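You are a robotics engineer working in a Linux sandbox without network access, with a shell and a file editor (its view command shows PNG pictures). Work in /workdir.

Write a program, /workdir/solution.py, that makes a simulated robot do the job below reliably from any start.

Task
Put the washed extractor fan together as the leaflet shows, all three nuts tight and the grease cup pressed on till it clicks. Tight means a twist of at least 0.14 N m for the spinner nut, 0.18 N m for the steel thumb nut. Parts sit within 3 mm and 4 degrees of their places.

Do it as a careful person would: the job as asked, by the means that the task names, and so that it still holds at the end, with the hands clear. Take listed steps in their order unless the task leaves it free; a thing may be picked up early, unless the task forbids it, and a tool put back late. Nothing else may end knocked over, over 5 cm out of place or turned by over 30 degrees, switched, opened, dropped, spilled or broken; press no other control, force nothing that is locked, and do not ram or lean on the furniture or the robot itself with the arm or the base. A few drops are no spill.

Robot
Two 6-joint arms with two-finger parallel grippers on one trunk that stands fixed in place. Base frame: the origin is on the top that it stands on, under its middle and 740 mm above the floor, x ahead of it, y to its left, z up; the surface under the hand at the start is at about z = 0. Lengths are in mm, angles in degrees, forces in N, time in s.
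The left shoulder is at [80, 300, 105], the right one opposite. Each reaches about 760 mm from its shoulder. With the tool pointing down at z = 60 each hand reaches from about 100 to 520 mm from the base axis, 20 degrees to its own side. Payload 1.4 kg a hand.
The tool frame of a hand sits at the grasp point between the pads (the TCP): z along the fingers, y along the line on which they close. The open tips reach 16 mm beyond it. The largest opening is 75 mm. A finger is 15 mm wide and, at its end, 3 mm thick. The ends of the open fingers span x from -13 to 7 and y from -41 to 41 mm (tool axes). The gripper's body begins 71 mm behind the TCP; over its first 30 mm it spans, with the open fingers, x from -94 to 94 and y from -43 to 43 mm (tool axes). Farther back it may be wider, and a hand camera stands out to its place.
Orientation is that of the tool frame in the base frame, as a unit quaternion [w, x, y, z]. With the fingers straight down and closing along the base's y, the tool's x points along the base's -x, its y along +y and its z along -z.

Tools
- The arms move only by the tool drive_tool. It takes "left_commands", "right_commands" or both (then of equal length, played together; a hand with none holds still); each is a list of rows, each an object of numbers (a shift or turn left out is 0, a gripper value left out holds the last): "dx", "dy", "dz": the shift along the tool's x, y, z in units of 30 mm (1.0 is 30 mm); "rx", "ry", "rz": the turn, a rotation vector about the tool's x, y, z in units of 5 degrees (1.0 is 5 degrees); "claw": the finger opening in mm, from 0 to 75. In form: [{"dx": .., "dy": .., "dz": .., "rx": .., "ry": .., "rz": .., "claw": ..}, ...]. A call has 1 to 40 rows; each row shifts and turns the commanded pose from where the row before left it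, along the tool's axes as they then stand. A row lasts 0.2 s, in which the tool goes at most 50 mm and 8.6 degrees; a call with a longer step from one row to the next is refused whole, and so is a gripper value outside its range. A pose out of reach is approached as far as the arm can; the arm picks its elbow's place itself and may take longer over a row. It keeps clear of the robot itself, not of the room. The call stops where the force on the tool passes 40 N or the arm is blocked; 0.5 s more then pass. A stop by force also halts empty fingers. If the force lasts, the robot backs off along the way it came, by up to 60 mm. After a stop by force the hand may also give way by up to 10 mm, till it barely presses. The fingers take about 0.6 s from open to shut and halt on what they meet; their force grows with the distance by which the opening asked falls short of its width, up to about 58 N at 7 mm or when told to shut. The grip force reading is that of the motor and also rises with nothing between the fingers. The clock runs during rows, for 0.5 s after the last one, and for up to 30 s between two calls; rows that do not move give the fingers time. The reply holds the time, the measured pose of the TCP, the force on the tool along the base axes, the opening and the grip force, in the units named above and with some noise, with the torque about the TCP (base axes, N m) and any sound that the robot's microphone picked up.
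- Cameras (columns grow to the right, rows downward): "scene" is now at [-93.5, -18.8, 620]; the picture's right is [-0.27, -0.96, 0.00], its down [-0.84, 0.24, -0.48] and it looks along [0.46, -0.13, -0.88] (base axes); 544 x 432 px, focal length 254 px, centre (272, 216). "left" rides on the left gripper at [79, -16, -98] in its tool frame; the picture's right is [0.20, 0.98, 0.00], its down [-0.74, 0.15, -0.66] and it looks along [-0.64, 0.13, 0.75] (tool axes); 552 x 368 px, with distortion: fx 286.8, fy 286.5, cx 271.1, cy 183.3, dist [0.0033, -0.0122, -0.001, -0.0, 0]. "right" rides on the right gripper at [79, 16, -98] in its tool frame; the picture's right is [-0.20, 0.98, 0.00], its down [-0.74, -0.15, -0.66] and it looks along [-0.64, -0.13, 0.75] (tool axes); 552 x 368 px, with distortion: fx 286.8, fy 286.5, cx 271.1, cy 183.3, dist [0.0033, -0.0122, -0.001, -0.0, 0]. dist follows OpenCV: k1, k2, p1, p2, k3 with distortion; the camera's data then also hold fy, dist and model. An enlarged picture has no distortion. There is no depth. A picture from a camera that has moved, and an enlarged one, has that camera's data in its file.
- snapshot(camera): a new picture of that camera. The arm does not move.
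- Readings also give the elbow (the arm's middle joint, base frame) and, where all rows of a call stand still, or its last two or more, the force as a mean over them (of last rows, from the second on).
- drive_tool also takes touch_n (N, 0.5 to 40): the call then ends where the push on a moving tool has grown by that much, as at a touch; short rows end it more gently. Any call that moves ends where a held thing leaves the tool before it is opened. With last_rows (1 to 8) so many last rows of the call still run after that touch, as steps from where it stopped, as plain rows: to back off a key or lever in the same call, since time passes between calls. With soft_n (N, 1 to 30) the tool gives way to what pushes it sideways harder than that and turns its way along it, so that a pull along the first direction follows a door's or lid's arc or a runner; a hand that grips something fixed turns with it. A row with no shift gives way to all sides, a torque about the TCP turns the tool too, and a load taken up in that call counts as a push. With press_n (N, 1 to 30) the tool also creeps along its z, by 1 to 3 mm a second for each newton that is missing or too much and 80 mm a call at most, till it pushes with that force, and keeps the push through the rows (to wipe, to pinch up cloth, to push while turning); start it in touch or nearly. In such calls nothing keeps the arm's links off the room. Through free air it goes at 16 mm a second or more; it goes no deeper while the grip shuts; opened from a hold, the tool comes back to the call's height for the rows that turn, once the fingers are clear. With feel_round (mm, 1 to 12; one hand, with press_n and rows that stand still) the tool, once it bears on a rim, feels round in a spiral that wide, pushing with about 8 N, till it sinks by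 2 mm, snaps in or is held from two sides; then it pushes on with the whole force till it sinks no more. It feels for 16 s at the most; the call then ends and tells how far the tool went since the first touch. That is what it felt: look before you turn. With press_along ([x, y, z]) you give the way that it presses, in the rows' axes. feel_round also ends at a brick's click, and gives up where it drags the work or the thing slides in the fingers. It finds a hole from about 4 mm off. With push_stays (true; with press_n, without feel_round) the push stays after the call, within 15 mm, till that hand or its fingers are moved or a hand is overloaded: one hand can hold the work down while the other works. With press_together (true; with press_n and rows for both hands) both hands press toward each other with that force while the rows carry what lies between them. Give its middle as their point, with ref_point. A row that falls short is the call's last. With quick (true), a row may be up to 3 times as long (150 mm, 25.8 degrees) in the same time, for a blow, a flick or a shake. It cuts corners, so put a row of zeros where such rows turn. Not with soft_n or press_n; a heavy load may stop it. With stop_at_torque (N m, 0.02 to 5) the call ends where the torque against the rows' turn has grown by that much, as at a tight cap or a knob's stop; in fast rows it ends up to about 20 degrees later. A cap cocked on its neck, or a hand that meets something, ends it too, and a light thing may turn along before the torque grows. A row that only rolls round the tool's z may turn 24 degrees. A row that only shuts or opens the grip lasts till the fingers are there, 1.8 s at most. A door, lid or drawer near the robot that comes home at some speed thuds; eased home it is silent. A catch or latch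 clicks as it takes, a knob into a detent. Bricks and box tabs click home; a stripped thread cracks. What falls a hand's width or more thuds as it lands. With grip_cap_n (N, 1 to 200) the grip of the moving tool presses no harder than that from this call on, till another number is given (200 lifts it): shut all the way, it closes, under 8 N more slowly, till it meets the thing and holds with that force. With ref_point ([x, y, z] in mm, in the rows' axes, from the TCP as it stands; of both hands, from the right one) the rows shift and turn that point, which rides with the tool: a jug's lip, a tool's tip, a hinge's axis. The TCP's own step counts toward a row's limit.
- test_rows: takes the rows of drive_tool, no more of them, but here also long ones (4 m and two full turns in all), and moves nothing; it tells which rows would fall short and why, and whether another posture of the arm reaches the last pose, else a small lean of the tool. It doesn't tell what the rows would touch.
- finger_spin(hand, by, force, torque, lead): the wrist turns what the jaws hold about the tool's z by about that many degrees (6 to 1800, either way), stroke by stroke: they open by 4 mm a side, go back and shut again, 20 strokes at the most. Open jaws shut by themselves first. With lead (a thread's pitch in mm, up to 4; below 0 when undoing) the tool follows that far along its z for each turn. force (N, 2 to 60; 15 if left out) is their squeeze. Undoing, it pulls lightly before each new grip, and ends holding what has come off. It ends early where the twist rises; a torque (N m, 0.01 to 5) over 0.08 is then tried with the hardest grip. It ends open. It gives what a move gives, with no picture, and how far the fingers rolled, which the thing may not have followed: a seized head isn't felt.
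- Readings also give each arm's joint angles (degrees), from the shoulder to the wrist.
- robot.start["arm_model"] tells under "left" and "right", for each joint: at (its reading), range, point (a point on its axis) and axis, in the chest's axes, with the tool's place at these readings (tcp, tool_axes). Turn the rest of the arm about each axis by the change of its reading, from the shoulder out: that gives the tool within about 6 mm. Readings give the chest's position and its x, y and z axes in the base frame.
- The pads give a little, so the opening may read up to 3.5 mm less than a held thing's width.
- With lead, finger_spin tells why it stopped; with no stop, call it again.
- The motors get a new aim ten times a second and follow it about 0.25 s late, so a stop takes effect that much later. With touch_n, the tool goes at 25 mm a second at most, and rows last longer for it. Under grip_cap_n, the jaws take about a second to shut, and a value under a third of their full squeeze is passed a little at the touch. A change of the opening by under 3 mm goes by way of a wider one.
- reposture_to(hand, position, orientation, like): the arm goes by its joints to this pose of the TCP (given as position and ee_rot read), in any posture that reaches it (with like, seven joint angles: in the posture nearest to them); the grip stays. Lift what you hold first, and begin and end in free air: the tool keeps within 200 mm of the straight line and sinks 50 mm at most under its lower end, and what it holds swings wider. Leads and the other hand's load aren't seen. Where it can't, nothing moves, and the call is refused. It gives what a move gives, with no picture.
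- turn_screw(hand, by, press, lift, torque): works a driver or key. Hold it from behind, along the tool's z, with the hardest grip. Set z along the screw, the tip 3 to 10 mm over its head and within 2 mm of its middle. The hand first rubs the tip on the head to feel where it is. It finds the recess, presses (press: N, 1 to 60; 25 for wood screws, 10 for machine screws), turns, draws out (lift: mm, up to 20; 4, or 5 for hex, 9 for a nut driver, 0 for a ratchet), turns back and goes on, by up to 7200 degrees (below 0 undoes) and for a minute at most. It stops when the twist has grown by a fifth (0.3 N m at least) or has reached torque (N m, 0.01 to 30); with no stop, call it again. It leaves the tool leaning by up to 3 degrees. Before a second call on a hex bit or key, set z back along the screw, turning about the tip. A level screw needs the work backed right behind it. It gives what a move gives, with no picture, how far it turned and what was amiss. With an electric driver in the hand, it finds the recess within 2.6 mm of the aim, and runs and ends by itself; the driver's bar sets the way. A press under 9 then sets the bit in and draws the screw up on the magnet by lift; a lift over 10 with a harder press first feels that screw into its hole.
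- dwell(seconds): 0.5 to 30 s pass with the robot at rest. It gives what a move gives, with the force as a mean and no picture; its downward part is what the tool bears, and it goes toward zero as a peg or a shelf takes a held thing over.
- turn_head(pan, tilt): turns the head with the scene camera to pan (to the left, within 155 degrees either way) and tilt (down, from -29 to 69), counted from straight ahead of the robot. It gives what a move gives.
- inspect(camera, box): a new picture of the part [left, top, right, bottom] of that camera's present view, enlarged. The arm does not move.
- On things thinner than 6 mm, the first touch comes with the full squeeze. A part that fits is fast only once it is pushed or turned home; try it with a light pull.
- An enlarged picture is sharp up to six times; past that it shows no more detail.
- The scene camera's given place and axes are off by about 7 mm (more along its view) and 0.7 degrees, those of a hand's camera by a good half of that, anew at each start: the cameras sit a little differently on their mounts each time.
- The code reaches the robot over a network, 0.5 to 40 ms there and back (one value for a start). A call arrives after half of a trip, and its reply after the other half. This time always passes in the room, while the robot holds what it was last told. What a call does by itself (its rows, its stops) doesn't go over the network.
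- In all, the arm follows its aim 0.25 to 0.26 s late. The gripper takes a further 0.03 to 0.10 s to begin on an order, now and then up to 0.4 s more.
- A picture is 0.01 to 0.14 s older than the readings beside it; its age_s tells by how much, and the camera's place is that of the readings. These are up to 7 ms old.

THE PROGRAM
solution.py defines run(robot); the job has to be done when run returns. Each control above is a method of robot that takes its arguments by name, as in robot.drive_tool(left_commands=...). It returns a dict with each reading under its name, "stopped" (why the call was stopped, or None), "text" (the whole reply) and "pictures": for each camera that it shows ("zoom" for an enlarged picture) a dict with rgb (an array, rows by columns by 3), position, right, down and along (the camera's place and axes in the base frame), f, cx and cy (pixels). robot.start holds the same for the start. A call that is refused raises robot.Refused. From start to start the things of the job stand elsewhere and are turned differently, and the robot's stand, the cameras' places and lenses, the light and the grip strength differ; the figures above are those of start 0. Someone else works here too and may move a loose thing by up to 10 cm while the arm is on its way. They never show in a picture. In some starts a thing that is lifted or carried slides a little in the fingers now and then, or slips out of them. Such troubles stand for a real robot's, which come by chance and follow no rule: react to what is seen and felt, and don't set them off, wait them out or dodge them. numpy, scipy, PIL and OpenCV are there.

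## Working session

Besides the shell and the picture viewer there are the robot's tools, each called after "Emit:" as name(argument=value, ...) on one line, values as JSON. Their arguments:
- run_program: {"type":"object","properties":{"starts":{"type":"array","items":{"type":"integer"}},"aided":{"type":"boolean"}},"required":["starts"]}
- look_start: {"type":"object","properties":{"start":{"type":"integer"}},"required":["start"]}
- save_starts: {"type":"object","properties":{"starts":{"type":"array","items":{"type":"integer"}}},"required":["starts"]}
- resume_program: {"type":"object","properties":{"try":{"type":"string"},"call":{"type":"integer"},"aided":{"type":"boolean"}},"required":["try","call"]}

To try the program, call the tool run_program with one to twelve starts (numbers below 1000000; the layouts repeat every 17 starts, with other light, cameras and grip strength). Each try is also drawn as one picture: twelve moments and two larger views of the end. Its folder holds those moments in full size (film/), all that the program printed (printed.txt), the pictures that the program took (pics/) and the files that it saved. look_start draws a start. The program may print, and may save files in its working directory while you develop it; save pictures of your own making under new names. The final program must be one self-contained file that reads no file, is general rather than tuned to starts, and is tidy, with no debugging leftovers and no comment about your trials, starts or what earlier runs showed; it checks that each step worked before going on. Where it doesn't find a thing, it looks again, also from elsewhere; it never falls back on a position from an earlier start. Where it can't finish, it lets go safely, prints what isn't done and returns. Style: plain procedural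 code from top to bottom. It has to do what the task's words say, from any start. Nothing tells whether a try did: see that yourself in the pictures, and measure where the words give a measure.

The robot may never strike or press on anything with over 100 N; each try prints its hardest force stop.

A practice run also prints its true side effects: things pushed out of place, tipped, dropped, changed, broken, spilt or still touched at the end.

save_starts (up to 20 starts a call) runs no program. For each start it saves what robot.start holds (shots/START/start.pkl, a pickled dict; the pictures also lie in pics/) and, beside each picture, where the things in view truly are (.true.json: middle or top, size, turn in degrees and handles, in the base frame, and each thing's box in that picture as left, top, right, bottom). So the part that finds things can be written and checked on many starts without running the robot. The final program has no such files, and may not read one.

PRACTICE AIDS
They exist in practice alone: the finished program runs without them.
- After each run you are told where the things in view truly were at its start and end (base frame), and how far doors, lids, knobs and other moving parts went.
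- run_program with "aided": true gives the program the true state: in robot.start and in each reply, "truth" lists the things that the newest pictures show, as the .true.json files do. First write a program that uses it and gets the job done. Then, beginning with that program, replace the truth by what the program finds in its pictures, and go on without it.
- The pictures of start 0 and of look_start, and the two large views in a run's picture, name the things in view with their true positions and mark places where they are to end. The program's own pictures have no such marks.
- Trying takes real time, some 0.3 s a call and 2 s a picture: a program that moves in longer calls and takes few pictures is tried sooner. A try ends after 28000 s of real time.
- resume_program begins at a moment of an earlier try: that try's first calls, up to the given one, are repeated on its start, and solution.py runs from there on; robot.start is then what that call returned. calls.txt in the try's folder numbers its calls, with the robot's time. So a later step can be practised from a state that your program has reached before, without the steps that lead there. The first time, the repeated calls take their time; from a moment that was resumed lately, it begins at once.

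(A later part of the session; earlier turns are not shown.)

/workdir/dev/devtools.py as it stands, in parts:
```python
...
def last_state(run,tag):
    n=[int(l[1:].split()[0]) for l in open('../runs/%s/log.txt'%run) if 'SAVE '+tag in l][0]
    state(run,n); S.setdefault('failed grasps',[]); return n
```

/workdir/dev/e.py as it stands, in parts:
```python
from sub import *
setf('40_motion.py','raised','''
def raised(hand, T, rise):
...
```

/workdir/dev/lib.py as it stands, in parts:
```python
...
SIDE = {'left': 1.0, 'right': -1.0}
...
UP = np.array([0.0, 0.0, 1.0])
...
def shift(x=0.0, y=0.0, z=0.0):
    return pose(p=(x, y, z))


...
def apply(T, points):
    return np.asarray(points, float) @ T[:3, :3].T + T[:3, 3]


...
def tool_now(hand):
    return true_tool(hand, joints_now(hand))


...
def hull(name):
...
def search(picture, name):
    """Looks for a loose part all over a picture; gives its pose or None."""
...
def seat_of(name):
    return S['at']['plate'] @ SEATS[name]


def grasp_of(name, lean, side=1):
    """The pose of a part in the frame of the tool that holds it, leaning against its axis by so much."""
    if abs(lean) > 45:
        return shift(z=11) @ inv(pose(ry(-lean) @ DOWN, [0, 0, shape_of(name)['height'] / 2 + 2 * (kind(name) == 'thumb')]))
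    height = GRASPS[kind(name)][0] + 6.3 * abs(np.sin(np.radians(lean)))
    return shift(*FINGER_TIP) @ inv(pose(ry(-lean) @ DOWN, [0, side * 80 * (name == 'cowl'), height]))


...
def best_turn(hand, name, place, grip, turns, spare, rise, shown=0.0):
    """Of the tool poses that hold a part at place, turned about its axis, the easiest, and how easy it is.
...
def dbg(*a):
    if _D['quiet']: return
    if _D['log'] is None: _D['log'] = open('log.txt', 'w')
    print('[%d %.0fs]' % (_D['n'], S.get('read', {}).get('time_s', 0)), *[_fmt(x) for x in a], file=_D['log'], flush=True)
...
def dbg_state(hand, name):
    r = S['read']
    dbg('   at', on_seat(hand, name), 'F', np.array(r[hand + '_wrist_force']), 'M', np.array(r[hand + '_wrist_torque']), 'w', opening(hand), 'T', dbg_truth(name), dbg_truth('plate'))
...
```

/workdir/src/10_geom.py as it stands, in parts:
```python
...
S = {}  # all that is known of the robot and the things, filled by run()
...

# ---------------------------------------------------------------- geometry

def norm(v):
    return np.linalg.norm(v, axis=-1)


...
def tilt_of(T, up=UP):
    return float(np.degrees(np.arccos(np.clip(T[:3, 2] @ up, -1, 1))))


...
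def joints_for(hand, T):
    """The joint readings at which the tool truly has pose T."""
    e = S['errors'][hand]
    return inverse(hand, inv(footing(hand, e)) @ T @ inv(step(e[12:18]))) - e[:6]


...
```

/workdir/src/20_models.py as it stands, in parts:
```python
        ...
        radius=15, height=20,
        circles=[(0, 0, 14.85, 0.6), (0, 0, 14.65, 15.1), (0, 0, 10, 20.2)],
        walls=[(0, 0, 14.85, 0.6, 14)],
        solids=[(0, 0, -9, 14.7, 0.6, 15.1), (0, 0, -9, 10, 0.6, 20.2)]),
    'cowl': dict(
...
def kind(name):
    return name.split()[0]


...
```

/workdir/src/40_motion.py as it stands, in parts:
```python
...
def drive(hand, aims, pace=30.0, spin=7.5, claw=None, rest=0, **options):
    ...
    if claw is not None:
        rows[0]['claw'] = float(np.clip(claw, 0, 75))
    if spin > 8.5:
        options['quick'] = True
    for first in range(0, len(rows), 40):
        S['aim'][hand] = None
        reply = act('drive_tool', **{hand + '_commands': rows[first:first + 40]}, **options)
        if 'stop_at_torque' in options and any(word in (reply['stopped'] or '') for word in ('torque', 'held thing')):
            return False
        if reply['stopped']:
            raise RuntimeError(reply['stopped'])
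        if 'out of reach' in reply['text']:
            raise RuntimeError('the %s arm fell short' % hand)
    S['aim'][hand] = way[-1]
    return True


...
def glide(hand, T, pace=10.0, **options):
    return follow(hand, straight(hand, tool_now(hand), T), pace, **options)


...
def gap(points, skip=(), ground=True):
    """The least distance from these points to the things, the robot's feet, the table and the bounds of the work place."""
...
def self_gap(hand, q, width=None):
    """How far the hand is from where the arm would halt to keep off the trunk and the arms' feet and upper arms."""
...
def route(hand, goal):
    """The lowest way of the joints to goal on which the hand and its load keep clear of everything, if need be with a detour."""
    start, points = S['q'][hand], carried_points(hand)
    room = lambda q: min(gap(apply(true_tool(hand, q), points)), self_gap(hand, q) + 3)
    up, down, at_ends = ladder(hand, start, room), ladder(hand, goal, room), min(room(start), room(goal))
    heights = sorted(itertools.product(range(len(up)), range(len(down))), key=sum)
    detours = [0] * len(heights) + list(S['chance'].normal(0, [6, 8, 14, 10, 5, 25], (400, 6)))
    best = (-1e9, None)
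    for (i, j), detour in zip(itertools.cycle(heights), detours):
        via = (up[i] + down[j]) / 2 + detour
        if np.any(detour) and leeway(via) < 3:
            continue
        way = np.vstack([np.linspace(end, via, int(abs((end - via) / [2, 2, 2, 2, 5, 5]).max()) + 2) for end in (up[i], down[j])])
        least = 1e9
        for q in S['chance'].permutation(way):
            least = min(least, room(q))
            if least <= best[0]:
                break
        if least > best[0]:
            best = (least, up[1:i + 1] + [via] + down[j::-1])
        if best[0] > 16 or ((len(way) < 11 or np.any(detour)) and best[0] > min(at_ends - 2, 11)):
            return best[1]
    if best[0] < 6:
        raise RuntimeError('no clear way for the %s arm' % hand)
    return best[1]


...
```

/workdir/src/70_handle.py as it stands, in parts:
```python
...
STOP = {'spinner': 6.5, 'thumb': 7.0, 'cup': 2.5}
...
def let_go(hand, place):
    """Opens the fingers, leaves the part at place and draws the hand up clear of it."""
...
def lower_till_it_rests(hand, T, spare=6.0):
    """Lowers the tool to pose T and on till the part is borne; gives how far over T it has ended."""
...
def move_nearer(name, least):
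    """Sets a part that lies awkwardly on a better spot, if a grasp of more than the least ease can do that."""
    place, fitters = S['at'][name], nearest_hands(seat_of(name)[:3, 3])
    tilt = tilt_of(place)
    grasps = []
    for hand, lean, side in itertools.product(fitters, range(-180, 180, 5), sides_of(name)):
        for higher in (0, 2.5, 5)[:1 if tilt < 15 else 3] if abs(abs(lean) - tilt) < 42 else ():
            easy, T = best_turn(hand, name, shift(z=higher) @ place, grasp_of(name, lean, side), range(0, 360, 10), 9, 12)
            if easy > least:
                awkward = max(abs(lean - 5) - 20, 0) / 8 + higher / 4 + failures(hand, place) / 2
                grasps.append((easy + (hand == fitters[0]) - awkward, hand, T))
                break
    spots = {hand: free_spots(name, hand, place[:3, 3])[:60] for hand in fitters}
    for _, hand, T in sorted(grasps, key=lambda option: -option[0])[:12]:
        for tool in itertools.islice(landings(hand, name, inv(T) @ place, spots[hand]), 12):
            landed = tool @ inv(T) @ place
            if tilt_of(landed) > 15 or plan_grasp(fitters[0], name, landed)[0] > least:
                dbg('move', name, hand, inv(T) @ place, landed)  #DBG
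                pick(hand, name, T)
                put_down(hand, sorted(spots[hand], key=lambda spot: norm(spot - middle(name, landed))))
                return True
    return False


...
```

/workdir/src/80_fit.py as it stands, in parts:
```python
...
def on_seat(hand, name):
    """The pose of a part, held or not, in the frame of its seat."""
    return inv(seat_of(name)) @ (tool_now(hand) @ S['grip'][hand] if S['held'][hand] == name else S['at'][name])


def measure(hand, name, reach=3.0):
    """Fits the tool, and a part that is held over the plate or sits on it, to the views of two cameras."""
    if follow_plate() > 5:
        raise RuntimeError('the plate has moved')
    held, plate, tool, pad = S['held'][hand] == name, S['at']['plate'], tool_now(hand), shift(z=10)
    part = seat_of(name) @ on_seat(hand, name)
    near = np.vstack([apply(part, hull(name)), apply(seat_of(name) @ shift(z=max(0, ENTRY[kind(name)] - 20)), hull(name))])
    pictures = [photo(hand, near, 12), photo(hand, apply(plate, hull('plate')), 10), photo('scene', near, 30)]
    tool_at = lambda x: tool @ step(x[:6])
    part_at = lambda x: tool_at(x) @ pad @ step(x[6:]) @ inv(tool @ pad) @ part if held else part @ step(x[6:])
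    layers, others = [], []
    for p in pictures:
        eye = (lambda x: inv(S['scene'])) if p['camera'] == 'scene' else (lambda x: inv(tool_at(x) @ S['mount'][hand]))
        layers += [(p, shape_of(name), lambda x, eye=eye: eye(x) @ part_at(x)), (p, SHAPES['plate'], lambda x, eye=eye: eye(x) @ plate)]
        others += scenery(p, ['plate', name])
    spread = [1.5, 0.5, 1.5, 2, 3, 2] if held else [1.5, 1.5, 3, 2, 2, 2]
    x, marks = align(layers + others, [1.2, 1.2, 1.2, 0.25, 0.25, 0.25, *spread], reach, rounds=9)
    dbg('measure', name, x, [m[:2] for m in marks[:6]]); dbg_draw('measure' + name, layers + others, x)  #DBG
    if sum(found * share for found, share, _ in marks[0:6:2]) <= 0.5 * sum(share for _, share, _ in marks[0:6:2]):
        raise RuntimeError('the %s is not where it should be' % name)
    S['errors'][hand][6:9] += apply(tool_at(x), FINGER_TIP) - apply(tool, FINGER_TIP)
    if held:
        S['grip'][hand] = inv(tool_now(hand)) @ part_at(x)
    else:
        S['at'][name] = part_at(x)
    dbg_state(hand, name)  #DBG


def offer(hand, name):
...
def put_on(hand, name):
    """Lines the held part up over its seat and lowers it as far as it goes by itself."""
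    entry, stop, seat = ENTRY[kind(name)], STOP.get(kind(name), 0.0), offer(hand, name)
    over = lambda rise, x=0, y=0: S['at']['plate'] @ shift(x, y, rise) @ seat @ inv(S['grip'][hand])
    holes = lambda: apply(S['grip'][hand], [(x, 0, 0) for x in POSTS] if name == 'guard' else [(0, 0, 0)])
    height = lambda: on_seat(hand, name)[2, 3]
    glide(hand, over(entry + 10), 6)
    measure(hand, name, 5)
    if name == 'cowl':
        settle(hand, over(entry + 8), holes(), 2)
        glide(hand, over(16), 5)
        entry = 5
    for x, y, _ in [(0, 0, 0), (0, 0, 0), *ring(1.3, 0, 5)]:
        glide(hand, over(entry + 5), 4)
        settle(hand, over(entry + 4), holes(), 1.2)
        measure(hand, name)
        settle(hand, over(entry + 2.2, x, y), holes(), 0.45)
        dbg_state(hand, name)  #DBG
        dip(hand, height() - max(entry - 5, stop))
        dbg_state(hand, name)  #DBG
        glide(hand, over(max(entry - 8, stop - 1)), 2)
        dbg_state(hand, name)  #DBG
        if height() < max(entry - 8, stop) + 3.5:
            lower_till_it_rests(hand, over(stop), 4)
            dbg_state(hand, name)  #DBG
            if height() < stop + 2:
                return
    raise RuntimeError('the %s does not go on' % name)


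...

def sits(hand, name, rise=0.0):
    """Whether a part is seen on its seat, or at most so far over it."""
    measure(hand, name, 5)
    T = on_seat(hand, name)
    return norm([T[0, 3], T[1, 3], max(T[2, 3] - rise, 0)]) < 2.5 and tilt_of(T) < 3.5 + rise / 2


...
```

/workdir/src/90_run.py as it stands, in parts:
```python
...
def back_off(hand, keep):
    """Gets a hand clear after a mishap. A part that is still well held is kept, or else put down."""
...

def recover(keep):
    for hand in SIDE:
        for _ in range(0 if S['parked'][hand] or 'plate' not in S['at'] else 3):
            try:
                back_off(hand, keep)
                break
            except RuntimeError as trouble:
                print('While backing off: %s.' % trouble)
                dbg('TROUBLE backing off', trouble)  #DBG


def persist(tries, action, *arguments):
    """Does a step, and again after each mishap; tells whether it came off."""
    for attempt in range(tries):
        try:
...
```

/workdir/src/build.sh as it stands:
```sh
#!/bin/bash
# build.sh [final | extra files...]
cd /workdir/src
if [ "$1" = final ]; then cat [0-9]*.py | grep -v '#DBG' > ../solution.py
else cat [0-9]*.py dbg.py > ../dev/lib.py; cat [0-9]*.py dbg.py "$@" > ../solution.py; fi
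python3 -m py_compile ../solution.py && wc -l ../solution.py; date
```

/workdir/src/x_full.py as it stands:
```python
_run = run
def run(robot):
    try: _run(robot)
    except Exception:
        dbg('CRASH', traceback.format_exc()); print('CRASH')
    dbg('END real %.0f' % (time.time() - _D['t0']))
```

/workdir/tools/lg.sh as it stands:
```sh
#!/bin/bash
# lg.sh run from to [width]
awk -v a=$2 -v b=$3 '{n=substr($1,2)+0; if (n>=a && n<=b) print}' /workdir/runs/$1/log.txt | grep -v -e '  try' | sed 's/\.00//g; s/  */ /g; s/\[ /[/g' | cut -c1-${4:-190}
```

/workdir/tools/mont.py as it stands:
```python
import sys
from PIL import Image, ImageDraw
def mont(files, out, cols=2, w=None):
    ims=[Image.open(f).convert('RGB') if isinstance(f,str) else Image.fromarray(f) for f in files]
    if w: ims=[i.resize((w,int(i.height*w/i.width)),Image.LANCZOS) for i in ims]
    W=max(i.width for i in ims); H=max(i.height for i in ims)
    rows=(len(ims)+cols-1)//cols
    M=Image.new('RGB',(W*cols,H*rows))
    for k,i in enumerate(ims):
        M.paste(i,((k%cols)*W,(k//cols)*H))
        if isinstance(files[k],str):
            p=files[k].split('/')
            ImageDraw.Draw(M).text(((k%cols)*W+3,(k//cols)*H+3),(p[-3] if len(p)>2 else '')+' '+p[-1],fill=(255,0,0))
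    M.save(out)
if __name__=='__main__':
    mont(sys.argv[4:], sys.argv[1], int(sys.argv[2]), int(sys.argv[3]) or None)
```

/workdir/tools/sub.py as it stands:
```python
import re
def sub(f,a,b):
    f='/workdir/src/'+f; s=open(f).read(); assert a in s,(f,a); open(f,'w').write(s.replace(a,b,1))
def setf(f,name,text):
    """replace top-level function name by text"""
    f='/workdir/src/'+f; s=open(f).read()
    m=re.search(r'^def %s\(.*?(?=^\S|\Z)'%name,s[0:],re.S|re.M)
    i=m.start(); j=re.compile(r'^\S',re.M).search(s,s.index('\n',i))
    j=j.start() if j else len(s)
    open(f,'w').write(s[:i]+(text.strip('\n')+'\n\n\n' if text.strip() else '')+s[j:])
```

```bash
cd /workdir; ls runs | tail -30; tools/lg.sh 025_start42 330 560 220 | head -150
```

```text
019_start15
019_start16
019_start2
019_start3
019_start30
019_start5
019_start6
019_start7
020_start1
020_start11
020_start15
020_start3
020_start5
020_start7
021_start1
022_start1
023_start1
024_start7
025_start34
025_start36
025_start38
025_start40
025_start42
025_start43
025_start44
025_start46
025_start47
025_start48
025_start50
026_start44
[330 370s] measure spinner [1.93 -0.47 1.08 0.03 0.05 -0.04 0.45 -0.5 -1.69 -1.22 0.41 -0. ] ((0.72 1) (0.87 0.06) (0.75 1) (0.89 0.36) (0.59 0.38) (0.63 0.27))
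[330 370s] at P[-0.58 0.4 5.77] z[0.024, -07, 1.0] h-110.2 F [1. 0.1 0.7] M [0.09 0. 0.02] w 45.90 T (((246 71 103) -170 0)) (((246 70 68) 167 0))
[333 376s] settle 1 [0.19 -0.29 0.11]
[335 383s] stroke 0 5.22 20.65 False [-0.1 -1.51 -1.79] (-0.20 -0.90 1.40) 0.02 29.10 [-0.97 0.79 0.11] 
[338 388s] settle 0 [0.35 -0.4 0.43]
[340 396s] stroke 1 4.66 20.46 False [-0.53 -1.39 -0.88] (-0.10 -0.20 2.60) 0.05 28.60 [-1.18 1.03 -0.15] 
[343 400s] settle 0 [-1.08 -0.31 0.63]
[345 410s] stroke 2 4.11 20.30 False [0.16 -1.58 -1.55] (0.20 0.60 0.90) 0.04 29.10 [-0.53 1.21 -0.53] 
[348 414s] settle 0 [0.86 0.59 -0.85]
[350 422s] stroke 3 3.56 20.83 False [-1.24 -1.49 0.44] (0.40 -0.30 1.20) 0.06 28.60 [-1.04 0.85 -0.02] 
[353 427s] settle 0 [0.63 0.13 -0.44]
[355 435s] stroke 4 3 20.57 False [-0.95 -1.39 -0.22] (0.30 0.20 1.10) 0.08 29.10 [-1.42 0.78 0.24] 
[360 441s] settle 2 [0.86 -0.47 0.82]
[362 449s] stroke 5 2.45 20.44 False [-1.12 -1.01 -1.3 ] (-0.60 -0.80 3.10) 0.05 28.80 [-1.3 -0.02 -0.04] 
[365 454s] settle 0 [0.39 -0.05 -0.54]
[367 461s] stroke 6 1.90 20.41 False [-0.13 -1.66 0.21] (0.30 -1.90 1) 0.02 28.80 [-1.53 0.01 0.28] 
[370 466s] settle 0 [0.46 -0.11 -0. ]
[372 475s] stroke 7 1.34 20.34 False [-0.17 -1.26 -0.14] (0.70 -1 0.50) 0.03 28.60 [-1.81 0.07 0.28] 
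[375 480s] settle 0 [0.08 -0.09 -0.78]
[377 488s] stroke 8 0.79 20.35 False [0.22 -1.37 0.63] (1.40 -0.20 -0.20) 0.04 28.80 [-1.85 0.13 0.75] 
[381 494s] settle 1 [-0.81 -0.27 -0.12]
[383 501s] stroke 9 0.23 20.46 False [0.63 -1.65 -0.13] (0 -0.50 0.80) 0.06 28.80 [-1.74 0.97 0.85] 
[386 506s] settle 0 [-0.41 0.34 -0.7 ]
[388 514s] ! drive_tool stopped in row 20 (left hand): the torque grew by the amount asked; the commanded pose is now the measured one (stopped in row 20 (left hand): the torque grew by the amount asked; the commanded po
[388 514s] stroke 10 0 46.82 True [-0.32 -0.92 -0.76] (0.60 0.90 0.40) -0.25 28.60 [-1.5 0.77 1.27] 
[393 520s] settle 1 [0.1 -0.33 -0.67]
[395 522s] tighten 2.62 0 0.21 (-2.50 1.50 -1.40) 28.80 51.80 
[396 523s] tighten 4.88 0 0.22 (-2.50 0.70 0.30) 28.80 51.80 
[397 525s] tighten 7.06 0 0.23 (-1.80 2.60 -0.20) 28.80 52.20 
[398 526s] tighten 9.19 0 0.29 (-1.80 2 0.20) 28.80 51.80 
[399 527s] tighten 10.94 0 0.29 (-0.60 1.70 0.70) 28.80 52.20 
[400 529s] tighten 12.69 0 0.35 (-0.30 2.90 -0.40) 28.80 51.70 
[401 530s] tighten 14.06 0 0.50 (-1.80 0.60 -0.10) 28.80 51.90 
[402 531s] tighten 14.76 0 0.48 (-1.50 0.30 0.90) 28.80 51.70 
[402 531s] stroke 11 0 208.54 True [-0.22 1.26 0.1 ] (-1.50 0.30 0.90) 0.48 28.80 [-0.71 -0.14 0.13] 
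[409 535s] measure spinner [-0.84 -1.43 -0.52 0.14 0.03 -0.38 0.39 1.12 2.27 0.1 -0.01 0. ] ((0.93 1) (0.67 0.04) (0.86 1) (0.87 0.29) (0.85 0.74) (0.67 0.28))
[409 535s] at P[0.39 1.12 2.27] z[-0.0, -02, 1.0] h0.0 F [0.6 0.7 0.4] M [0.03 -0.02 0. ] w 43.70 T (((246 71 97) 176 0)) (((246 71 68) 167 0))
[409 535s] TROUBLE RuntimeError('the spinner is tight but not down') fit:1753
[411 535s] SAVE trouble real 1107 cpu 148 rss 320
[414 540s] strokes left 220 20 0
[419 548s] measure spinner [0.11 -0.41 -0.61 0.03 0.02 -0.03 -0.67 -0.36 -1.76 0.9 -0.35 -0. ] ((0.78 1) (0.88 0.05) (0.76 1) (0.89 0.34) (0.67 0.49) (0.65 0.28))
[419 548s] at P[-0.29 0.76 0.51] z[-06, -0.018, 1.0] h-0.0 F [-0.9 0. 0.8] M [0.01 -0.01 -0.02] w 45.90 T (((246 71 97) 176 0)) (((246 71 68) 167 0))
[422 554s] settle 1 [0.4 -0.19 1.58]
[424 557s] ! drive_tool stopped in row 2 (left hand): the torque grew by the amount asked; the commanded pose is now the measured one (stopped in row 2 (left hand): the torque grew by the amount asked; the commanded pose
[424 557s] stroke 0 0.51 218.09 True [0.37 -0.56 -1.39] (2 -0.50 2.20) -0.26 28.80 [0.16 -0.81 -0.57] 
[428 560s] settle 0 [0.38 -0.08 1.38]
[430 563s] tighten 2.62 0 0.19 (-1.70 0.90 0.40) 28.60 52.30 
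[431 564s] tighten 5 0 0.24 (-1.70 1.20 -0.60) 28.60 51.40 
[432 566s] tighten 7.06 0 0.51 (-0.90 0.20 0.60) 28.60 51.50 
[433 567s] tighten 7.76 0 0.52 (-0.30 0.50 -1.20) 28.60 51.60 
[433 567s] stroke 1 0.51 215.96 True [0.24 -0.36 -1.79] (-0.30 0.50 -1.20) 0.52 28.60 [-0.07 -0.76 -1.4 ] 
[440 571s] measure spinner [-0.27 -0.2 0.36 0.29 0.14 -0.34 0.58 1.24 2.62 -0.1 -0.19 -0. ] ((0.89 1) (0.64 0.06) (0.74 1) (0.89 0.31) (0.84 1) (0.69 0.28))
[440 571s] at P[0.58 1.24 2.62] z[-03, 02, 1.0] h0.0 F [-0.4 0.9 -0.9] M [-0.03 -0.02 0.02] w 44.50 T (((246 71 97) 176 0)) (((246 71 68) 167 0))
[440 571s] TROUBLE RuntimeError('the spinner is tight but not down') fit:1753
[442 571s] SAVE trouble real 1162 cpu 158 rss 320
[445 576s] strokes left 220 20 0
[450 584s] measure spinner [0. -0.34 -0.34 0.12 -0.09 -0.15 -0.8 -0.46 -2.02 1.16 -0.17 -0. ] ((0.78 1) (0.83 0.05) (0.76 1) (0.89 0.34) (0.70 0.54) (0.64 0.28))
[450 584s] at P[-0.21 0.78 0.6 ] z[-06, -0.018, 1.0] h-0.0 F [0.2 1.1 -0.6] M [-0.01 0.02 -0.02] w 45.40 T (((246 71 97) 176 0)) (((246 71 68) 167 0))
[452 589s] settle 0 [0.2 0.6 0.43]
[454 592s] ! drive_tool stopped in row 2 (left hand): the torque grew by the amount asked; the commanded pose is now the measured one (stopped in row 2 (left hand): the torque grew by the amount asked; the commanded pose
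[454 592s] stroke 0 0.59 217.84 True [0.23 -0.93 -0.49] (1.80 0.10 1.40) -0.15 28.80 [-0.12 -0.36 -0.26] 
[458 595s] settle 0 [-0.48 0.1 0.9 ]
[460 598s] tighten 2.62 0 0.23 (-1.90 0.70 -0.10) 28.30 51.90 
[461 600s] tighten 4.75 0 0.27 (-1.20 2 -0.30) 28.30 52.10 
[462 601s] tighten 6.62 0 0.43 (-2.40 0.90 -0.20) 28.30 52.30 
[463 602s] tighten 7.50 0 0.58 (-1.70 1.50 -0.10) 28.30 52.40 
[463 602s] stroke 1 0.59 216.32 True [0.3 -0.84 -1.22] (-1.70 1.50 -0.10) 0.58 28.30 [0.17 -0.42 -0.79] 
[470 606s] measure spinner [-0.41 0.21 0.44 0.22 0.14 -0.32 0.59 1.23 2.61 -0.13 -0.15 -0. ] ((0.91 1) (0.68 0.06) (0.76 1) (0.90 0.31) (0.83 1) (0.68 0.28))
[470 606s] at P[0.59 1.23 2.61] z[-03, 02, 1.0] h0.0 F [-0.6 0.3 -0.8] M [-0.02 -0.02 0.04] w 44.50 T (((246 71 97) 176 0)) (((246 71 68) 167 0))
[470 606s] TROUBLE RuntimeError('the spinner is tight but not down') fit:1753
[472 606s] SAVE trouble real 1216 cpu 166 rss 320
[475 611s] strokes left 220 20 0
[480 619s] measure spinner [0.01 -0.57 -0.28 0.04 -0.07 0. -0.75 -0.46 -2.16 1.1 -0.23 -0. ] ((0.78 1) (0.83 0.05) (0.73 1) (0.89 0.34) (0.62 0.48) (0.64 0.28))
[480 619s] at P[-0.16 0.76 0.45] z[-07, -0.017, 1.0] h-0.0 F [-0.9 2.4 -0.4] M [0.02 0.02 0.03] w 46.50 T (((246 71 97) 176 0)) (((246 71 68) 167 0))
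[482 625s] settle 0 [-0.26 1.12 0.61]
[484 627s] ! drive_tool stopped in row 2 (left hand): the torque grew by the amount asked; the commanded pose is now the measured one (stopped in row 2 (left hand): the torque grew by the amount asked; the commanded pose
[484 627s] stroke 0 0.44 217.94 True [1.24 -0.68 -0.89] (2.20 -0.20 2) -0.20 28.60 [0.16 -0.67 -0.37] 
[489 631s] settle 1 [0.42 -1.12 0.93]
[491 634s] tighten 2.62 0 0.21 (-0.70 0.90 -0.40) 28.30 52.30 
[492 635s] tighten 4.88 0 0.27 (-2.20 1.30 0.30) 28.30 51.90 
[493 636s] tighten 6.75 0 0.50 (-1.90 0.10 0.40) 28.30 51.70 
[494 638s] tighten 7.45 0 0.65 (-1.70 1.30 -0.30) 28.30 51.70 
[494 638s] stroke 1 0.44 216.54 True [0.53 -0.29 -1.33] (-1.70 1.30 -0.30) 0.65 28.30 [0.88 -0.97 -0.77] 
[501 641s] measure spinner [-0.52 -0.17 0.52 0.24 0.14 -0.32 0.59 1.28 2.64 -0.07 -0.18 0. ] ((0.91 1) (0.68 0.06) (0.81 1) (0.89 0.32) (0.85 1) (0.67 0.27))
[501 641s] at P[0.59 1.28 2.64] z[-03, 01, 1.0] h0.0 F [-1.7 0.3 -0.5] M [0.03 0. -0.01] w 44.50 T (((246 71 97) 176 0)) (((246 71 68) 167 0))
[501 641s] TROUBLE RuntimeError('the spinner is tight but not down') fit:1753
[503 641s] SAVE trouble real 1283 cpu 174 rss 320
[506 646s] strokes left 220 20 0
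[511 654s] measure spinner [0.37 -0.2 -0.75 0.13 -0. -0.27 -0.88 -0.51 -2.14 1.14 -0.17 0. ] ((0.79 1) (0.88 0.05) (0.72 1) (0.89 0.34) (0.68 0.54) (0.65 0.28))
[511 654s] at P[-0.28 0.76 0.5 ] z[-06, -0.019, 1.0] h0.0 F [0.7 1.7 -0.7] M [0. 0.03 0.02] w 46.50 T (((246 71 97) 176 0)) (((246 71 68) 167 0))
[513 660s] settle 0 [0.63 0.25 1.13]
[515 663s] ! drive_tool stopped in row 2 (left hand): the torque grew by the amount asked; the commanded pose is now the measured one (stopped in row 2 (left hand): the torque grew by the amount asked; the commanded pose
[515 663s] stroke 0 0.49 218.32 True [0.02 -0.51 -0.57] (2.80 -0.60 2.20) -0.24 28.80 [-0.38 -0.15 -0.68] 
[520 667s] settle 1 [-0.02 -0.48 0.22]
[522 669s] tighten 2.62 0 0.22 (-1.70 1.20 0.60) 28.30 52.10 
[523 670s] tighten 4.81 0 0.26 (-1.60 1.30 0.60) 28.30 51.70 
[524 672s] tighten 6.75 0 0.46 (-1.90 0.10 -0.30) 28.30 51.80 
[525 673s] tighten 7.45 0 0.55 (-1.20 1.70 0.20) 28.60 52.20 
[525 673s] stroke 1 0.49 216.05 True [0.36 -0.11 -0.53] (-1.20 1.70 0.20) 0.55 28.60 [0.41 -0.6 -0.7 ] 
[532 677s] measure spinner [-0.08 -0.08 0.5 0.23 0.09 -0.38 0.54 1.28 2.62 0.14 -0.18 -0.01] ((0.90 1) (0.64 0.06) (0.75 1) (0.91 0.31) (0.84 1) (0.68 0.28))
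[532 677s] at P[0.54 1.28 2.62] z[-03, -02, 1.0] h0.1 F [-0.4 -0.5 -1.1] M [0.02 0.01 -0.02] w 44.50 T (((246 71 97) 176 0)) (((246 71 68) 167 0))
[532 677s] TROUBLE RuntimeError('the spinner is tight but not down') fit:1753
[534 677s] SAVE trouble real 1336 cpu 183 rss 320
[537 682s] strokes left 220 20 0
[542 689s] measure spinner [0.47 0.31 -1.16 0.1 0.04 -0.16 -1.18 -0.57 -2.3 1. -0.32 0.08] ((0.81 0.93) (0.82 0.06) (0.77 0.93) (0.87 0.35) (0.73 0.54) (0.64 0.28))
[542 689s] at P[-0.65 0.72 0.32] z[-09, -0.019, 1.0] h0.3 F [-0.8 1.3 -0.3] M [-0.02 0.01 0.02] w 46.50 T (((246 71 97) 176 0)) (((246 71 68) 167 0))
[545 695s] settle 1 [-0.45 0.26 0.64]
[547 698s] ! drive_tool stopped in row 2 (left hand): the torque grew by the amount asked; the commanded pose is now the measured one (stopped in row 2 (left hand): the torque grew by the amount asked; the commanded pose
[547 698s] stroke 0 0.31 217.83 True [1.11 -0.12 0.19] (1.10 -0.70 1) -0.25 28.80 [-0.27 -0.66 -0.6 ] 
[551 701s] settle 0 [-0.02 0.59 0.79]
[553 704s] tighten 2.62 0 0.17 (-1.30 0.70 0.60) 28.30 52.10 
[554 705s] tighten 5.12 0 0.42 (-2.30 0.80 -0.20) 28.30 52.20 
[555 706s] tighten 6.06 0 0.55 (-1.10 1.50 1.30) 28.30 52.10 
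[556 708s] tighten 6.76 0 0.56 (-1.80 -0.20 -0.10) 28.30 52.10 
[556 708s] stroke 1 0.31 216.85 True [-0.18 -0.18 -0.99] (-1.80 -0.20 -0.10) 0.56 28.30 [-0.26 -1.01 -1.07] 
```

```bash
cd /workdir/dev; time python3 t.py 025_start44 2>&1 | cut -c1-220; nproc; free -g
```

```text
route q [-81.42  32.65  83.7   66.71 -15.64  65.8 ] tcp [ 33.96 -86.87  50.25] fore 35 self 21 gap 14 lee 21
  to q [-75.85  33.37  83.45  77.38  -3.28   0.32] tcp [126.17  -2.42  46.59] fore 60 self 53 gap 22 lee 11
     q [-81.42  32.65  83.7   66.71 -15.64  65.8 ] tcp [ 33.96 -86.87  50.25] fore 35 self 21 gap 14 lee 21
     q [-80.72  32.74  83.67  68.05 -14.1   57.62] tcp [ 43.77 -75.35  48.09] fore 38 self 0 gap -11 lee 20
     q [-80.02  32.83  83.64  69.38 -12.55  49.43] tcp [ 54.18 -63.89  46.39] fore 42 self -18 gap -15 lee 19
     q [-79.33  32.92  83.61  70.71 -11.01  41.25] tcp [ 65.16 -52.61  45.18] fore 45 self -23 gap -14 lee 17
     q [-78.63  33.01  83.57  72.05  -9.46  33.06] tcp [ 76.64 -41.61  44.49] fore 48 self -8 gap -13 lee 16
     q [-77.94  33.1   83.54  73.38  -7.92  24.88] tcp [ 88.57 -30.99  44.3 ] fore 51 self 13 gap -15 lee 15
     q [-77.24  33.19  83.51  74.71  -6.37  16.69] tcp [100.86 -20.87  44.61] fore 54 self 34 gap -7 lee 13
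     q [-76.55  33.28  83.48  76.04  -4.83   8.51] tcp [113.42 -11.32  45.39] fore 57 self 42 gap 18 lee 12
     q [-75.85  33.37  83.45  77.38  -3.28   0.32] tcp [126.17  -2.42  46.59] fore 60 self 53 gap 22 lee 11
  up 20 q [-81.36  31.74  80.51  70.84 -15.64  65.74] tcp [ 34.34 -86.51  70.27] fore 34 self 20 gap 14 lee 17
  up 40 q [-81.3   31.14  76.86  75.1  -15.64  65.68] tcp [ 34.72 -86.16  90.27] fore 35 self 20 gap 14 lee 13
  up 60 q [-81.24  30.89  72.7   79.53 -15.63  65.61] tcp [ 35.09 -85.8  110.27] fore 35 self 19 gap 14 lee 8
  up 100 q [-80.88  28.58  67.05  84.64 -16.25  65.28] tcp [ 35.84 -85.23 150.11] fore 35 self 12 gap 8 lee 3
  up 140 q [-80.54  25.59  62.85  83.06 -18.21  65.23] tcp [  35.66 -100.98  189.91] fore 37 self 9 gap 3 lee 5
  up 20 q [-75.79  32.42  80.32  81.46  -3.26   0.26] tcp [126.53  -2.07  66.61] fore 61 self 56 gap 42 lee 7
  up 40 q [-75.72  31.79  76.73  85.69  -3.25   0.2 ] tcp [126.89  -1.72  86.62] fore 61 self 61 gap 44 lee 2
  up 60 q [-75.55  25.73  79.14  83.33  -3.45   0.12] tcp [127.33  -1.73 106.66] fore 61 self 61 gap 43 lee 5
  up 100 q [-75.3   20.37  76.03  85.82  -3.67  -0.03] tcp [128.11  -1.37 146.71] fore 63 self 63 gap 44 lee 2
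  up 140 q [-74.95  13.46  74.55  85.24  -4.07  -0.18] tcp [128.93  -1.17 186.83] fore 64 self 62 gap 48 lee 3
44 35s | spa L15 e3.1 | whe L10 e3.3 | spi L-15s16 FAIL(no clear way for the left arm) | cow L15 e3.2 | gua R25 >t0 L10 e3.3 | thu L10 e3.2 l0:200 | thu L15 e3.2 l25:145 | cup L10 e3.2
2
               total        used        free      shared  buff/cache   available
Mem:               3           0           3           0           0           3
Swap:              0           0           0
real	0m36.834s
user	0m36.530s
sys	0m0.240s
```

```bash
cd /workdir/runs/025_start42/dbg; ls | grep -e 0440 -e 0450 -e 0409; python3 - <<'E'
import cv2,glob,numpy as np
a=[cv2.imread(sorted(glob.glob(p))[0]) for p in ('0440*measure*','0450*measure*')]
w=max(i.shape[1] for i in a)
cv2.imwrite('/tmp/v.png',np.vstack([np.pad(i,((0,0),(0,w-i.shape[1]),(0,0))) for i in a]))
print([i.shape for i in a])
E
```

```text
0409_29_measurespinner.jpg
0440_31_measurespinner.jpg
0450_32_measurespinner.jpg
[(432, 1648, 3), (432, 1648, 3)]
```

View /tmp/v.png

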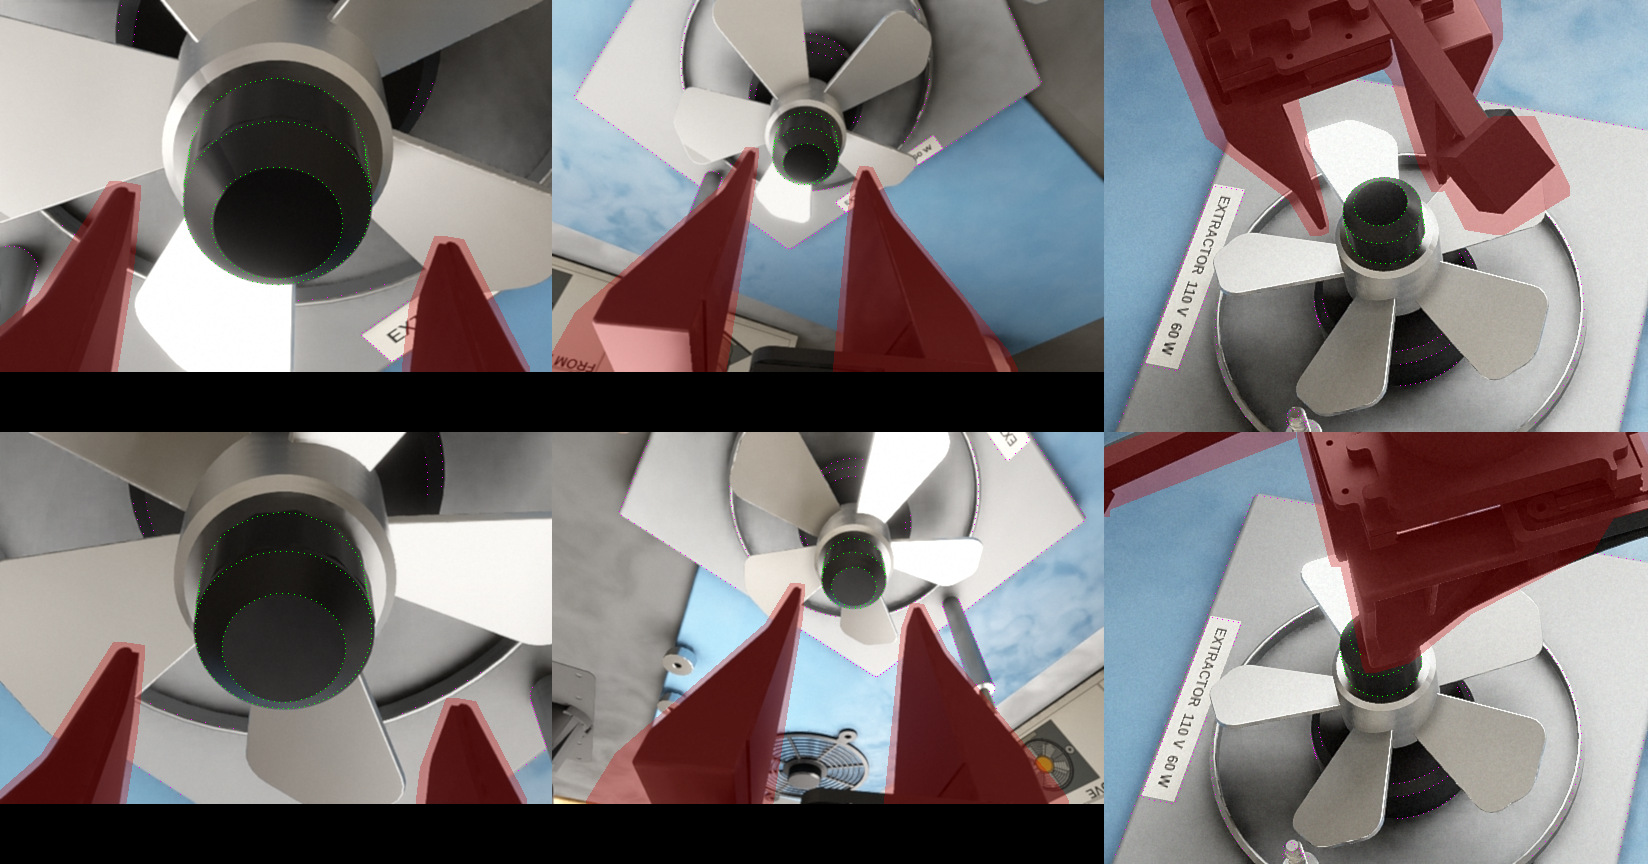

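```bash
cd /workdir; cat > tools/seats.py <<'E'
import sys,glob,re
for pre in sys.argv[1:]:
  for d in sorted(glob.glob('/workdir/runs/%s*'%pre)):
    L=open(d+'/log.txt').read().split('\n'); out=[]
    for i,l in enumerate(L):
        m=re.search(r'SAVE (placed|done) (\w+)',l)
        if m and ' at ' in L[i-1] and 'measure' in L[i-2]:
            p=re.search(r'P\[(.*?)\]',L[i-1]).group(1).split()
            out.append('%s%s(%s)'%(m.group(2)[:3],'!'*(m.group(1)=='done'),' '.join('%.1f'%float(x) for x in p)))
    print(d.split('/')[-1][4:],*out)
E
python3 tools/seats.py 020 025
```

```text
start1 spa(-0.5 -0.2 -0.0) whe(-0.6 -0.0 -0.1) spi(0.0 0.6 7.2) spi!(0.0 0.7 1.4) cow(-0.1 -0.6 -0.2) gua(0.2 -0.4 -0.1) thu(-0.5 -0.2 5.1) thu!(0.2 0.2 0.4) thu(0.3 1.3 7.2) thu!(0.2 1.0 0.9)
start11 spa(0.5 0.2 -0.3) whe(-0.0 -0.3 -0.1) spi(0.1 -0.8 7.5) spi!(0.0 -0.3 1.0) cow(-0.1 -0.3 0.7) gua(0.7 -0.0 0.0) thu(0.3 -1.2 6.9) thu!(0.3 -0.3 -0.4) thu(0.3 -1.4 7.5) thu!(0.1 -0.1 0.2)
start15 spa(0.4 0.1 0.1) whe(0.1 0.3 -0.2) spi(-0.2 -0.7 6.9) spi!(0.3 0.2 0.7) cow(-0.6 -0.3 1.2) gua(1.1 -0.6 0.5) thu(-0.2 -1.2 7.4) thu!(0.1 -1.1 1.1) thu(0.3 -0.6 7.2) thu!(0.0 0.4 -0.4)
start3 spa(-0.0 0.7 0.7) whe(0.1 0.3 -0.5) spi(0.7 0.5 7.6) spi!(0.7 0.7 1.8) cow(0.0 0.4 0.1) gua(-0.5 -0.4 -0.3) thu(-0.3 -1.2 7.0) thu!(0.2 0.3 1.1) thu(1.1 0.8 7.3) thu!(0.1 0.7 -0.1)
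start5 spa(-0.7 0.6 1.1) whe(-0.0 -0.2 0.1) spi(-0.2 0.3 6.9) spi!(0.3 0.2 0.2) cow(-0.1 0.9 2.0) gua(1.6 -1.8 -1.9) thu(1.1 -1.6 4.5) thu!(0.7 -1.8 -0.6) thu(0.2 -1.2 8.5) thu!(0.5 -1.2 2.1)
start7 spa(0.4 -0.1 0.1) whe(-0.1 0.0 -0.1) spi(-0.9 -0.3 7.0) spi!(-0.3 -0.1 0.7) cow(-0.2 -0.1 0.3) gua(0.7 0.4 0.5) thu(-0.1 -0.2 6.0) thu!(-1.2 -0.3 0.9) thu(-1.0 -0.3 7.4) thu!(-0.7 -0.4 0.6)
start34 spa(0.9 -0.3 -1.1) whe(-0.4 -0.3 0.1) spi(-0.9 0.4 8.0) spi!(-0.3 -0.1 0.7)
start36 spa(-0.0 -0.1 0.5) whe(0.3 0.2 -0.1) spi(0.2 -0.1 6.9) spi!(0.1 0.0 0.7) cow(0.3 -0.5 1.1)
start38 spa(0.2 0.5 -0.2) whe(-0.0 -0.1 -0.1) spi(0.2 -0.8 7.2) spi!(0.2 -0.1 1.0) cow(-0.8 1.2 0.2) gua(0.3 -0.9 0.1)
start40 spa(0.1 -0.2 0.6) whe(0.1 -0.2 -0.0) spi(-0.2 -0.1 6.5) spi!(-0.0 -0.2 0.1) cow(-0.0 -0.8 0.9)
start42 spa(0.6 -0.0 0.7) whe(-1.3 0.6 -1.1) spi(0.1 0.7 7.5) spi!(0.3 1.0 1.5)
start43 spa(-0.5 -0.1 -0.0) whe(0.5 -0.2 -0.2) spi(0.6 0.3 7.0) spi!(0.3 -0.1 0.4) cow(0.6 -0.9 0.8) gua(-1.3 -0.1 0.1)
start44 spa(0.2 0.4 0.4) whe(-0.1 -0.1 -0.0)
start46 spa(-0.1 -0.1 0.2) whe(-0.3 0.3 -0.3) spi(-0.6 -0.2 7.0) spi!(-0.6 -0.0 1.0)
start47 spa(0.1 -0.5 0.2) whe(0.8 0.2 -0.2) spi(-0.4 -1.1 8.1) spi!(0.2 0.0 0.8) cow(0.1 -0.4 0.6)
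start48 spa(0.4 0.4 0.5) whe(0.6 0.2 0.0) spi(1.2 0.1 8.0) spi!(-0.1 0.3 1.0)
start50 spa(-0.0 0.5 -0.1) whe(-0.2 0.2 -0.2) spi(-0.1 -1.1 7.4) spi!(-0.2 0.1 0.3) cow(-1.2 -1.4 0.0) gua(-0.9 -0.4 -0.2)
```

```bash
cd /workdir/dev; cp -r ../src src_bak3; PYTHONPATH=../tools python3 - <<'E'
from sub import *
sub('20_models.py',"circles=[(0, 0, 14.85, 0.6), (0, 0, 14.65, 15.1), (0, 0, 10, 20.2)],\n        walls=[(0, 0, 14.85, 0.6, 14)],\n        solids=[(0, 0, -9, 14.7, 0.6, 15.1), (0, 0, -9, 10, 0.6, 20.2)]),",
 "circles=[(0, 0, 14.95, 0.6), (0, 0, 14.75, 15.3), (0, 0, 10.1, 20.4)],\n        walls=[(0, 0, 14.95, 0.6, 14)],\n        solids=[(0, 0, -9, 14.8, 0.6, 15.3), (0, 0, -9, 10.1, 0.6, 20.4)]),")
sub('80_fit.py','''    """Fits the tool, and a part that is held over the plate or sits on it, to the views of two cameras."""''',
'''    """Fits the tool, and a part that is held over the plate or sits on it, to the views of two cameras.

    Tells whether the part was seen."""''')
sub('80_fit.py','''        raise RuntimeError('the %s is not where it should be' % name)
''','''        return False
''')
sub('80_fit.py','''        S['at'][name] = part_at(x)
    dbg_state(hand, name)  #DBG
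''','''        S['at'][name] = part_at(x)
    dbg_state(hand, name)  #DBG
    return True
''')
sub('80_fit.py','''    glide(hand, over(entry + 10), 6)
    measure(hand, name, 5)
''','''    glide(hand, over(entry + 10), 6)
    demand(measure(hand, name, 5), 'the %s is not seen over its seat' % name)
''')
sub('80_fit.py','''        measure(hand, name)
''','''        demand(measure(hand, name), 'the %s is not seen over its seat' % name)
''')
sub('80_fit.py','''    measure(hand, name, 5)
    rise = float''','''    if not sits(hand, name, STOP[kind(name)]):
        S['fitted'].remove(name)
        raise RuntimeError('the %s has come off its thread' % name)
    rise = float''')
setf('80_fit.py','sits','''
def sits(hand, name, rise=0.0):
    """Whether a part is seen on its seat, or at most so far over it."""
    seen, T = measure(hand, name, 5), on_seat(hand, name)
    return seen and norm(T[:2, 3]) < 2.6 and T[2, 3] < rise + 3.3 and tilt_of(T) < 3.5 + rise / 2
''')
sub('10_geom.py','''# ---------------------------------------------------------------- geometry
''','''def demand(condition, mishap):
    if not condition:
        raise RuntimeError(mishap)


# ---------------------------------------------------------------- geometry
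''')
sub('70_handle.py',"grasps.append((easy + (hand == fitters[0]) - awkward, hand, T))","grasps.append((easy + (hand == fitters[0] and self_gap(hand, joints_for(hand, T)) > 30) - awkward, hand, T))")
sub('40_motion.py',"list(S['chance'].normal(0, [6, 8, 14, 10, 5, 25], (400, 6)))","list(S['chance'].normal(0, [6, 8, 14, 10, 5, 25], (1500, 6)) * np.linspace(0.8, 2.5, 1500)[:, None])")
E
cd ../src; ./build.sh x_full.py; cd ../dev; python3 t.py 025_start44 2>&1 | cut -c1-220
```

```text
1962 ../solution.py
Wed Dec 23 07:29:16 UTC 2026
44 39s | spa L15 e3.1 | whe L10 e3.3 | spi L-15s16 >t0 L10 e3.3 l0:200 | cow L15 e3.2 | gua R25 >t0 L10 e3.3 | thu L10 e3.2 l0:200 | thu L15 e3.2 l25:145 | cup L10 e3.2
```

```bash
cd /workdir/dev; cat > e.py <<'E'
from devtools import *
last_state('025_start44','calibrated')
name='spinner'; place=S['at'][name]; print({k:v[:3,3].round() for k,v in S['at'].items()}, tilt_of(place))
for n in ('spacer','wheel'): S['at'][n]=seat_of(n); S['fitted'].append(n)
for hand in SIDE:
  for lean in range(-40,41,5):
    e,T=best_turn(hand,name,place,grasp_of(name,lean),range(0,360,10),9,12); q=joints_for(hand,T)
    print(hand,lean,round(e,2),q.round(),round(self_gap(hand,q,48)))
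E
python3 e.py
```

```text
{'plate': array([375., 197.,   9.]), 'leaflet': array([538., 198.,   0.]), 'cowl': array([488., 571.,  15.]), 'guard': array([ 441., -169.,   11.]), 'wheel': array([216., 409.,  11.]), 'cup': array([473., 404.,  11.]), 'spacer': array([ 231., -168.,    6.]), 'spinner': array([ 28., -88.,   4.]), 'thumb 1': array([291.,  42.,   8.]), 'thumb 2': array([219., 110.,   9.])} 0.6366495869716764
left -40 2.55 [-74.  47.  76.  75. -37.  52.] 17
left -35 2.55 [-75.  44.  79.  72. -33.  55.] 17
left -30 2.23 [-76.  35.  91.  60. -31.  68.] 13
left -25 2.23 [-77.  33.  92.  59. -26.  71.] 13
left -20 2.16 [-79.  31.  92.  59. -21.  73.] 12
left -15 2.52 [-82.  34.  86.  63. -16.  66.] 16
left -10 2.42 [-84.  32.  88.  61. -11.  68.] 14
left -5 2.12 [-86.  30.  89.  60.  -6.  71.] 11
left 0 -2.98 [-88.  26.  95.  58.  -1.  93.] 2
left 5 -8.89 [-90.  25.  94.  60.   3. 105.] -10
left 10 -15.01 [-92.  27.  91.  59.   9.  77.] -22
left 15 -16.33 [-93.  25.  94.  53. -15. -71.] -24
left 20 -10.4 [-91.  25.  94.  55. -20. -83.] -13
left 25 -4.68 [-89.  24.  96.  54. -26. -85.] -1
left 30 -1.2 [-87.  21. 102.  46. -29. -76.] 6
left 35 -2.2 [-85.  17. 109.  35. -32. -65.] 4
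left 40 -2.53 [-83.  16. 113.  31. -37. -66.] 3
right -40 1.54 [ 58.  -9. 153.  34.  42. -88.] 6
right -35 -1.35 [ 62. -12. 152.  36.  37. -92.] 5
right -30 1.41 [134. -24. 156.  34. -27. 109.] 9
right -25 -3.04 [131. -17. 149.  39. -23. 100.] 5
right -20 -3.42 [127. -18. 148.  41. -18. 104.] 3
right -15 -2.96 [123. -18. 146.  43. -12. 108.] 2
right -10 -3.61 [118. -17. 144.  46.  -7. 112.] 1
right -5 -6.33 [115. -13. 139.  48.  -3. 105.] -5
right 0 -7.5 [111. -12. 137.  50.   2. 109.] -7
right 5 -8.56 [107. -10. 135.  53.   6. 113.] -9
right 10 -10.67 [ 97.  -8. 133.  47.  -7. -67.] -13
right 15 -9.22 [100. -13. 137.  37.   5.   9.] -10
right 20 -4.38 [100. -18. 142.  33.   2.  -0.] -1
right 25 -4.42 [100. -24. 146.  29.   2.  -0.] 7
right 30 -8.76 [ 92. -25. 148.  29.  20.  34.] -10
right 35 -3.85 [ 89. -29. 151.  26.  24.  35.] 0
right 40 -1.79 [ 85. -32. 155.  24.  29.  37.] 4
```

```bash
cd /workdir/dev; PYTHONPATH=../tools python3 - <<'E'
from sub import *
sub('70_handle.py',"(hand == fitters[0] and self_gap(hand, joints_for(hand, T)) > 30)","(hand == fitters[0])")
sub('90_run.py','''def recover(keep):''','''def set_down_here(hand):
    """Lowers the held part straight down till something bears it, and lets go."""
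    T, grip = tool_now(hand), S['grip'][hand]
    points = apply(T @ grip, hull(S['held'][hand]))
    drop = next(drop for drop in itertools.count() if gap(points - drop * UP) < 1)
    lower_till_it_rests(hand, shift(z=-drop) @ T, 9)
    let_go(hand, tool_now(hand) @ grip)


def recover(keep):''')
setf('90_run.py','recover','''
def recover(keep):
    for hand in SIDE:
        for attempt in range(0 if S['parked'][hand] or 'plate' not in S['at'] else 4):
            try:
                if attempt == 3 and S['held'][hand] and not keep:
                    set_down_here(hand)
                else:
                    back_off(hand, keep)
                break
            except RuntimeError as trouble:
                print('While backing off: %s.' % trouble)
                dbg('TROUBLE backing off', trouble)  #DBG
''')
E
cd ../src; ./build.sh x_full.py; du -sh /workdir/runs; df -h /workdir | tail -1
```

```text
1974 ../solution.py
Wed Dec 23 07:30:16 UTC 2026
5.1G	/workdir/runs
/dev/vda        252G  6.5G   75G   8% /
```

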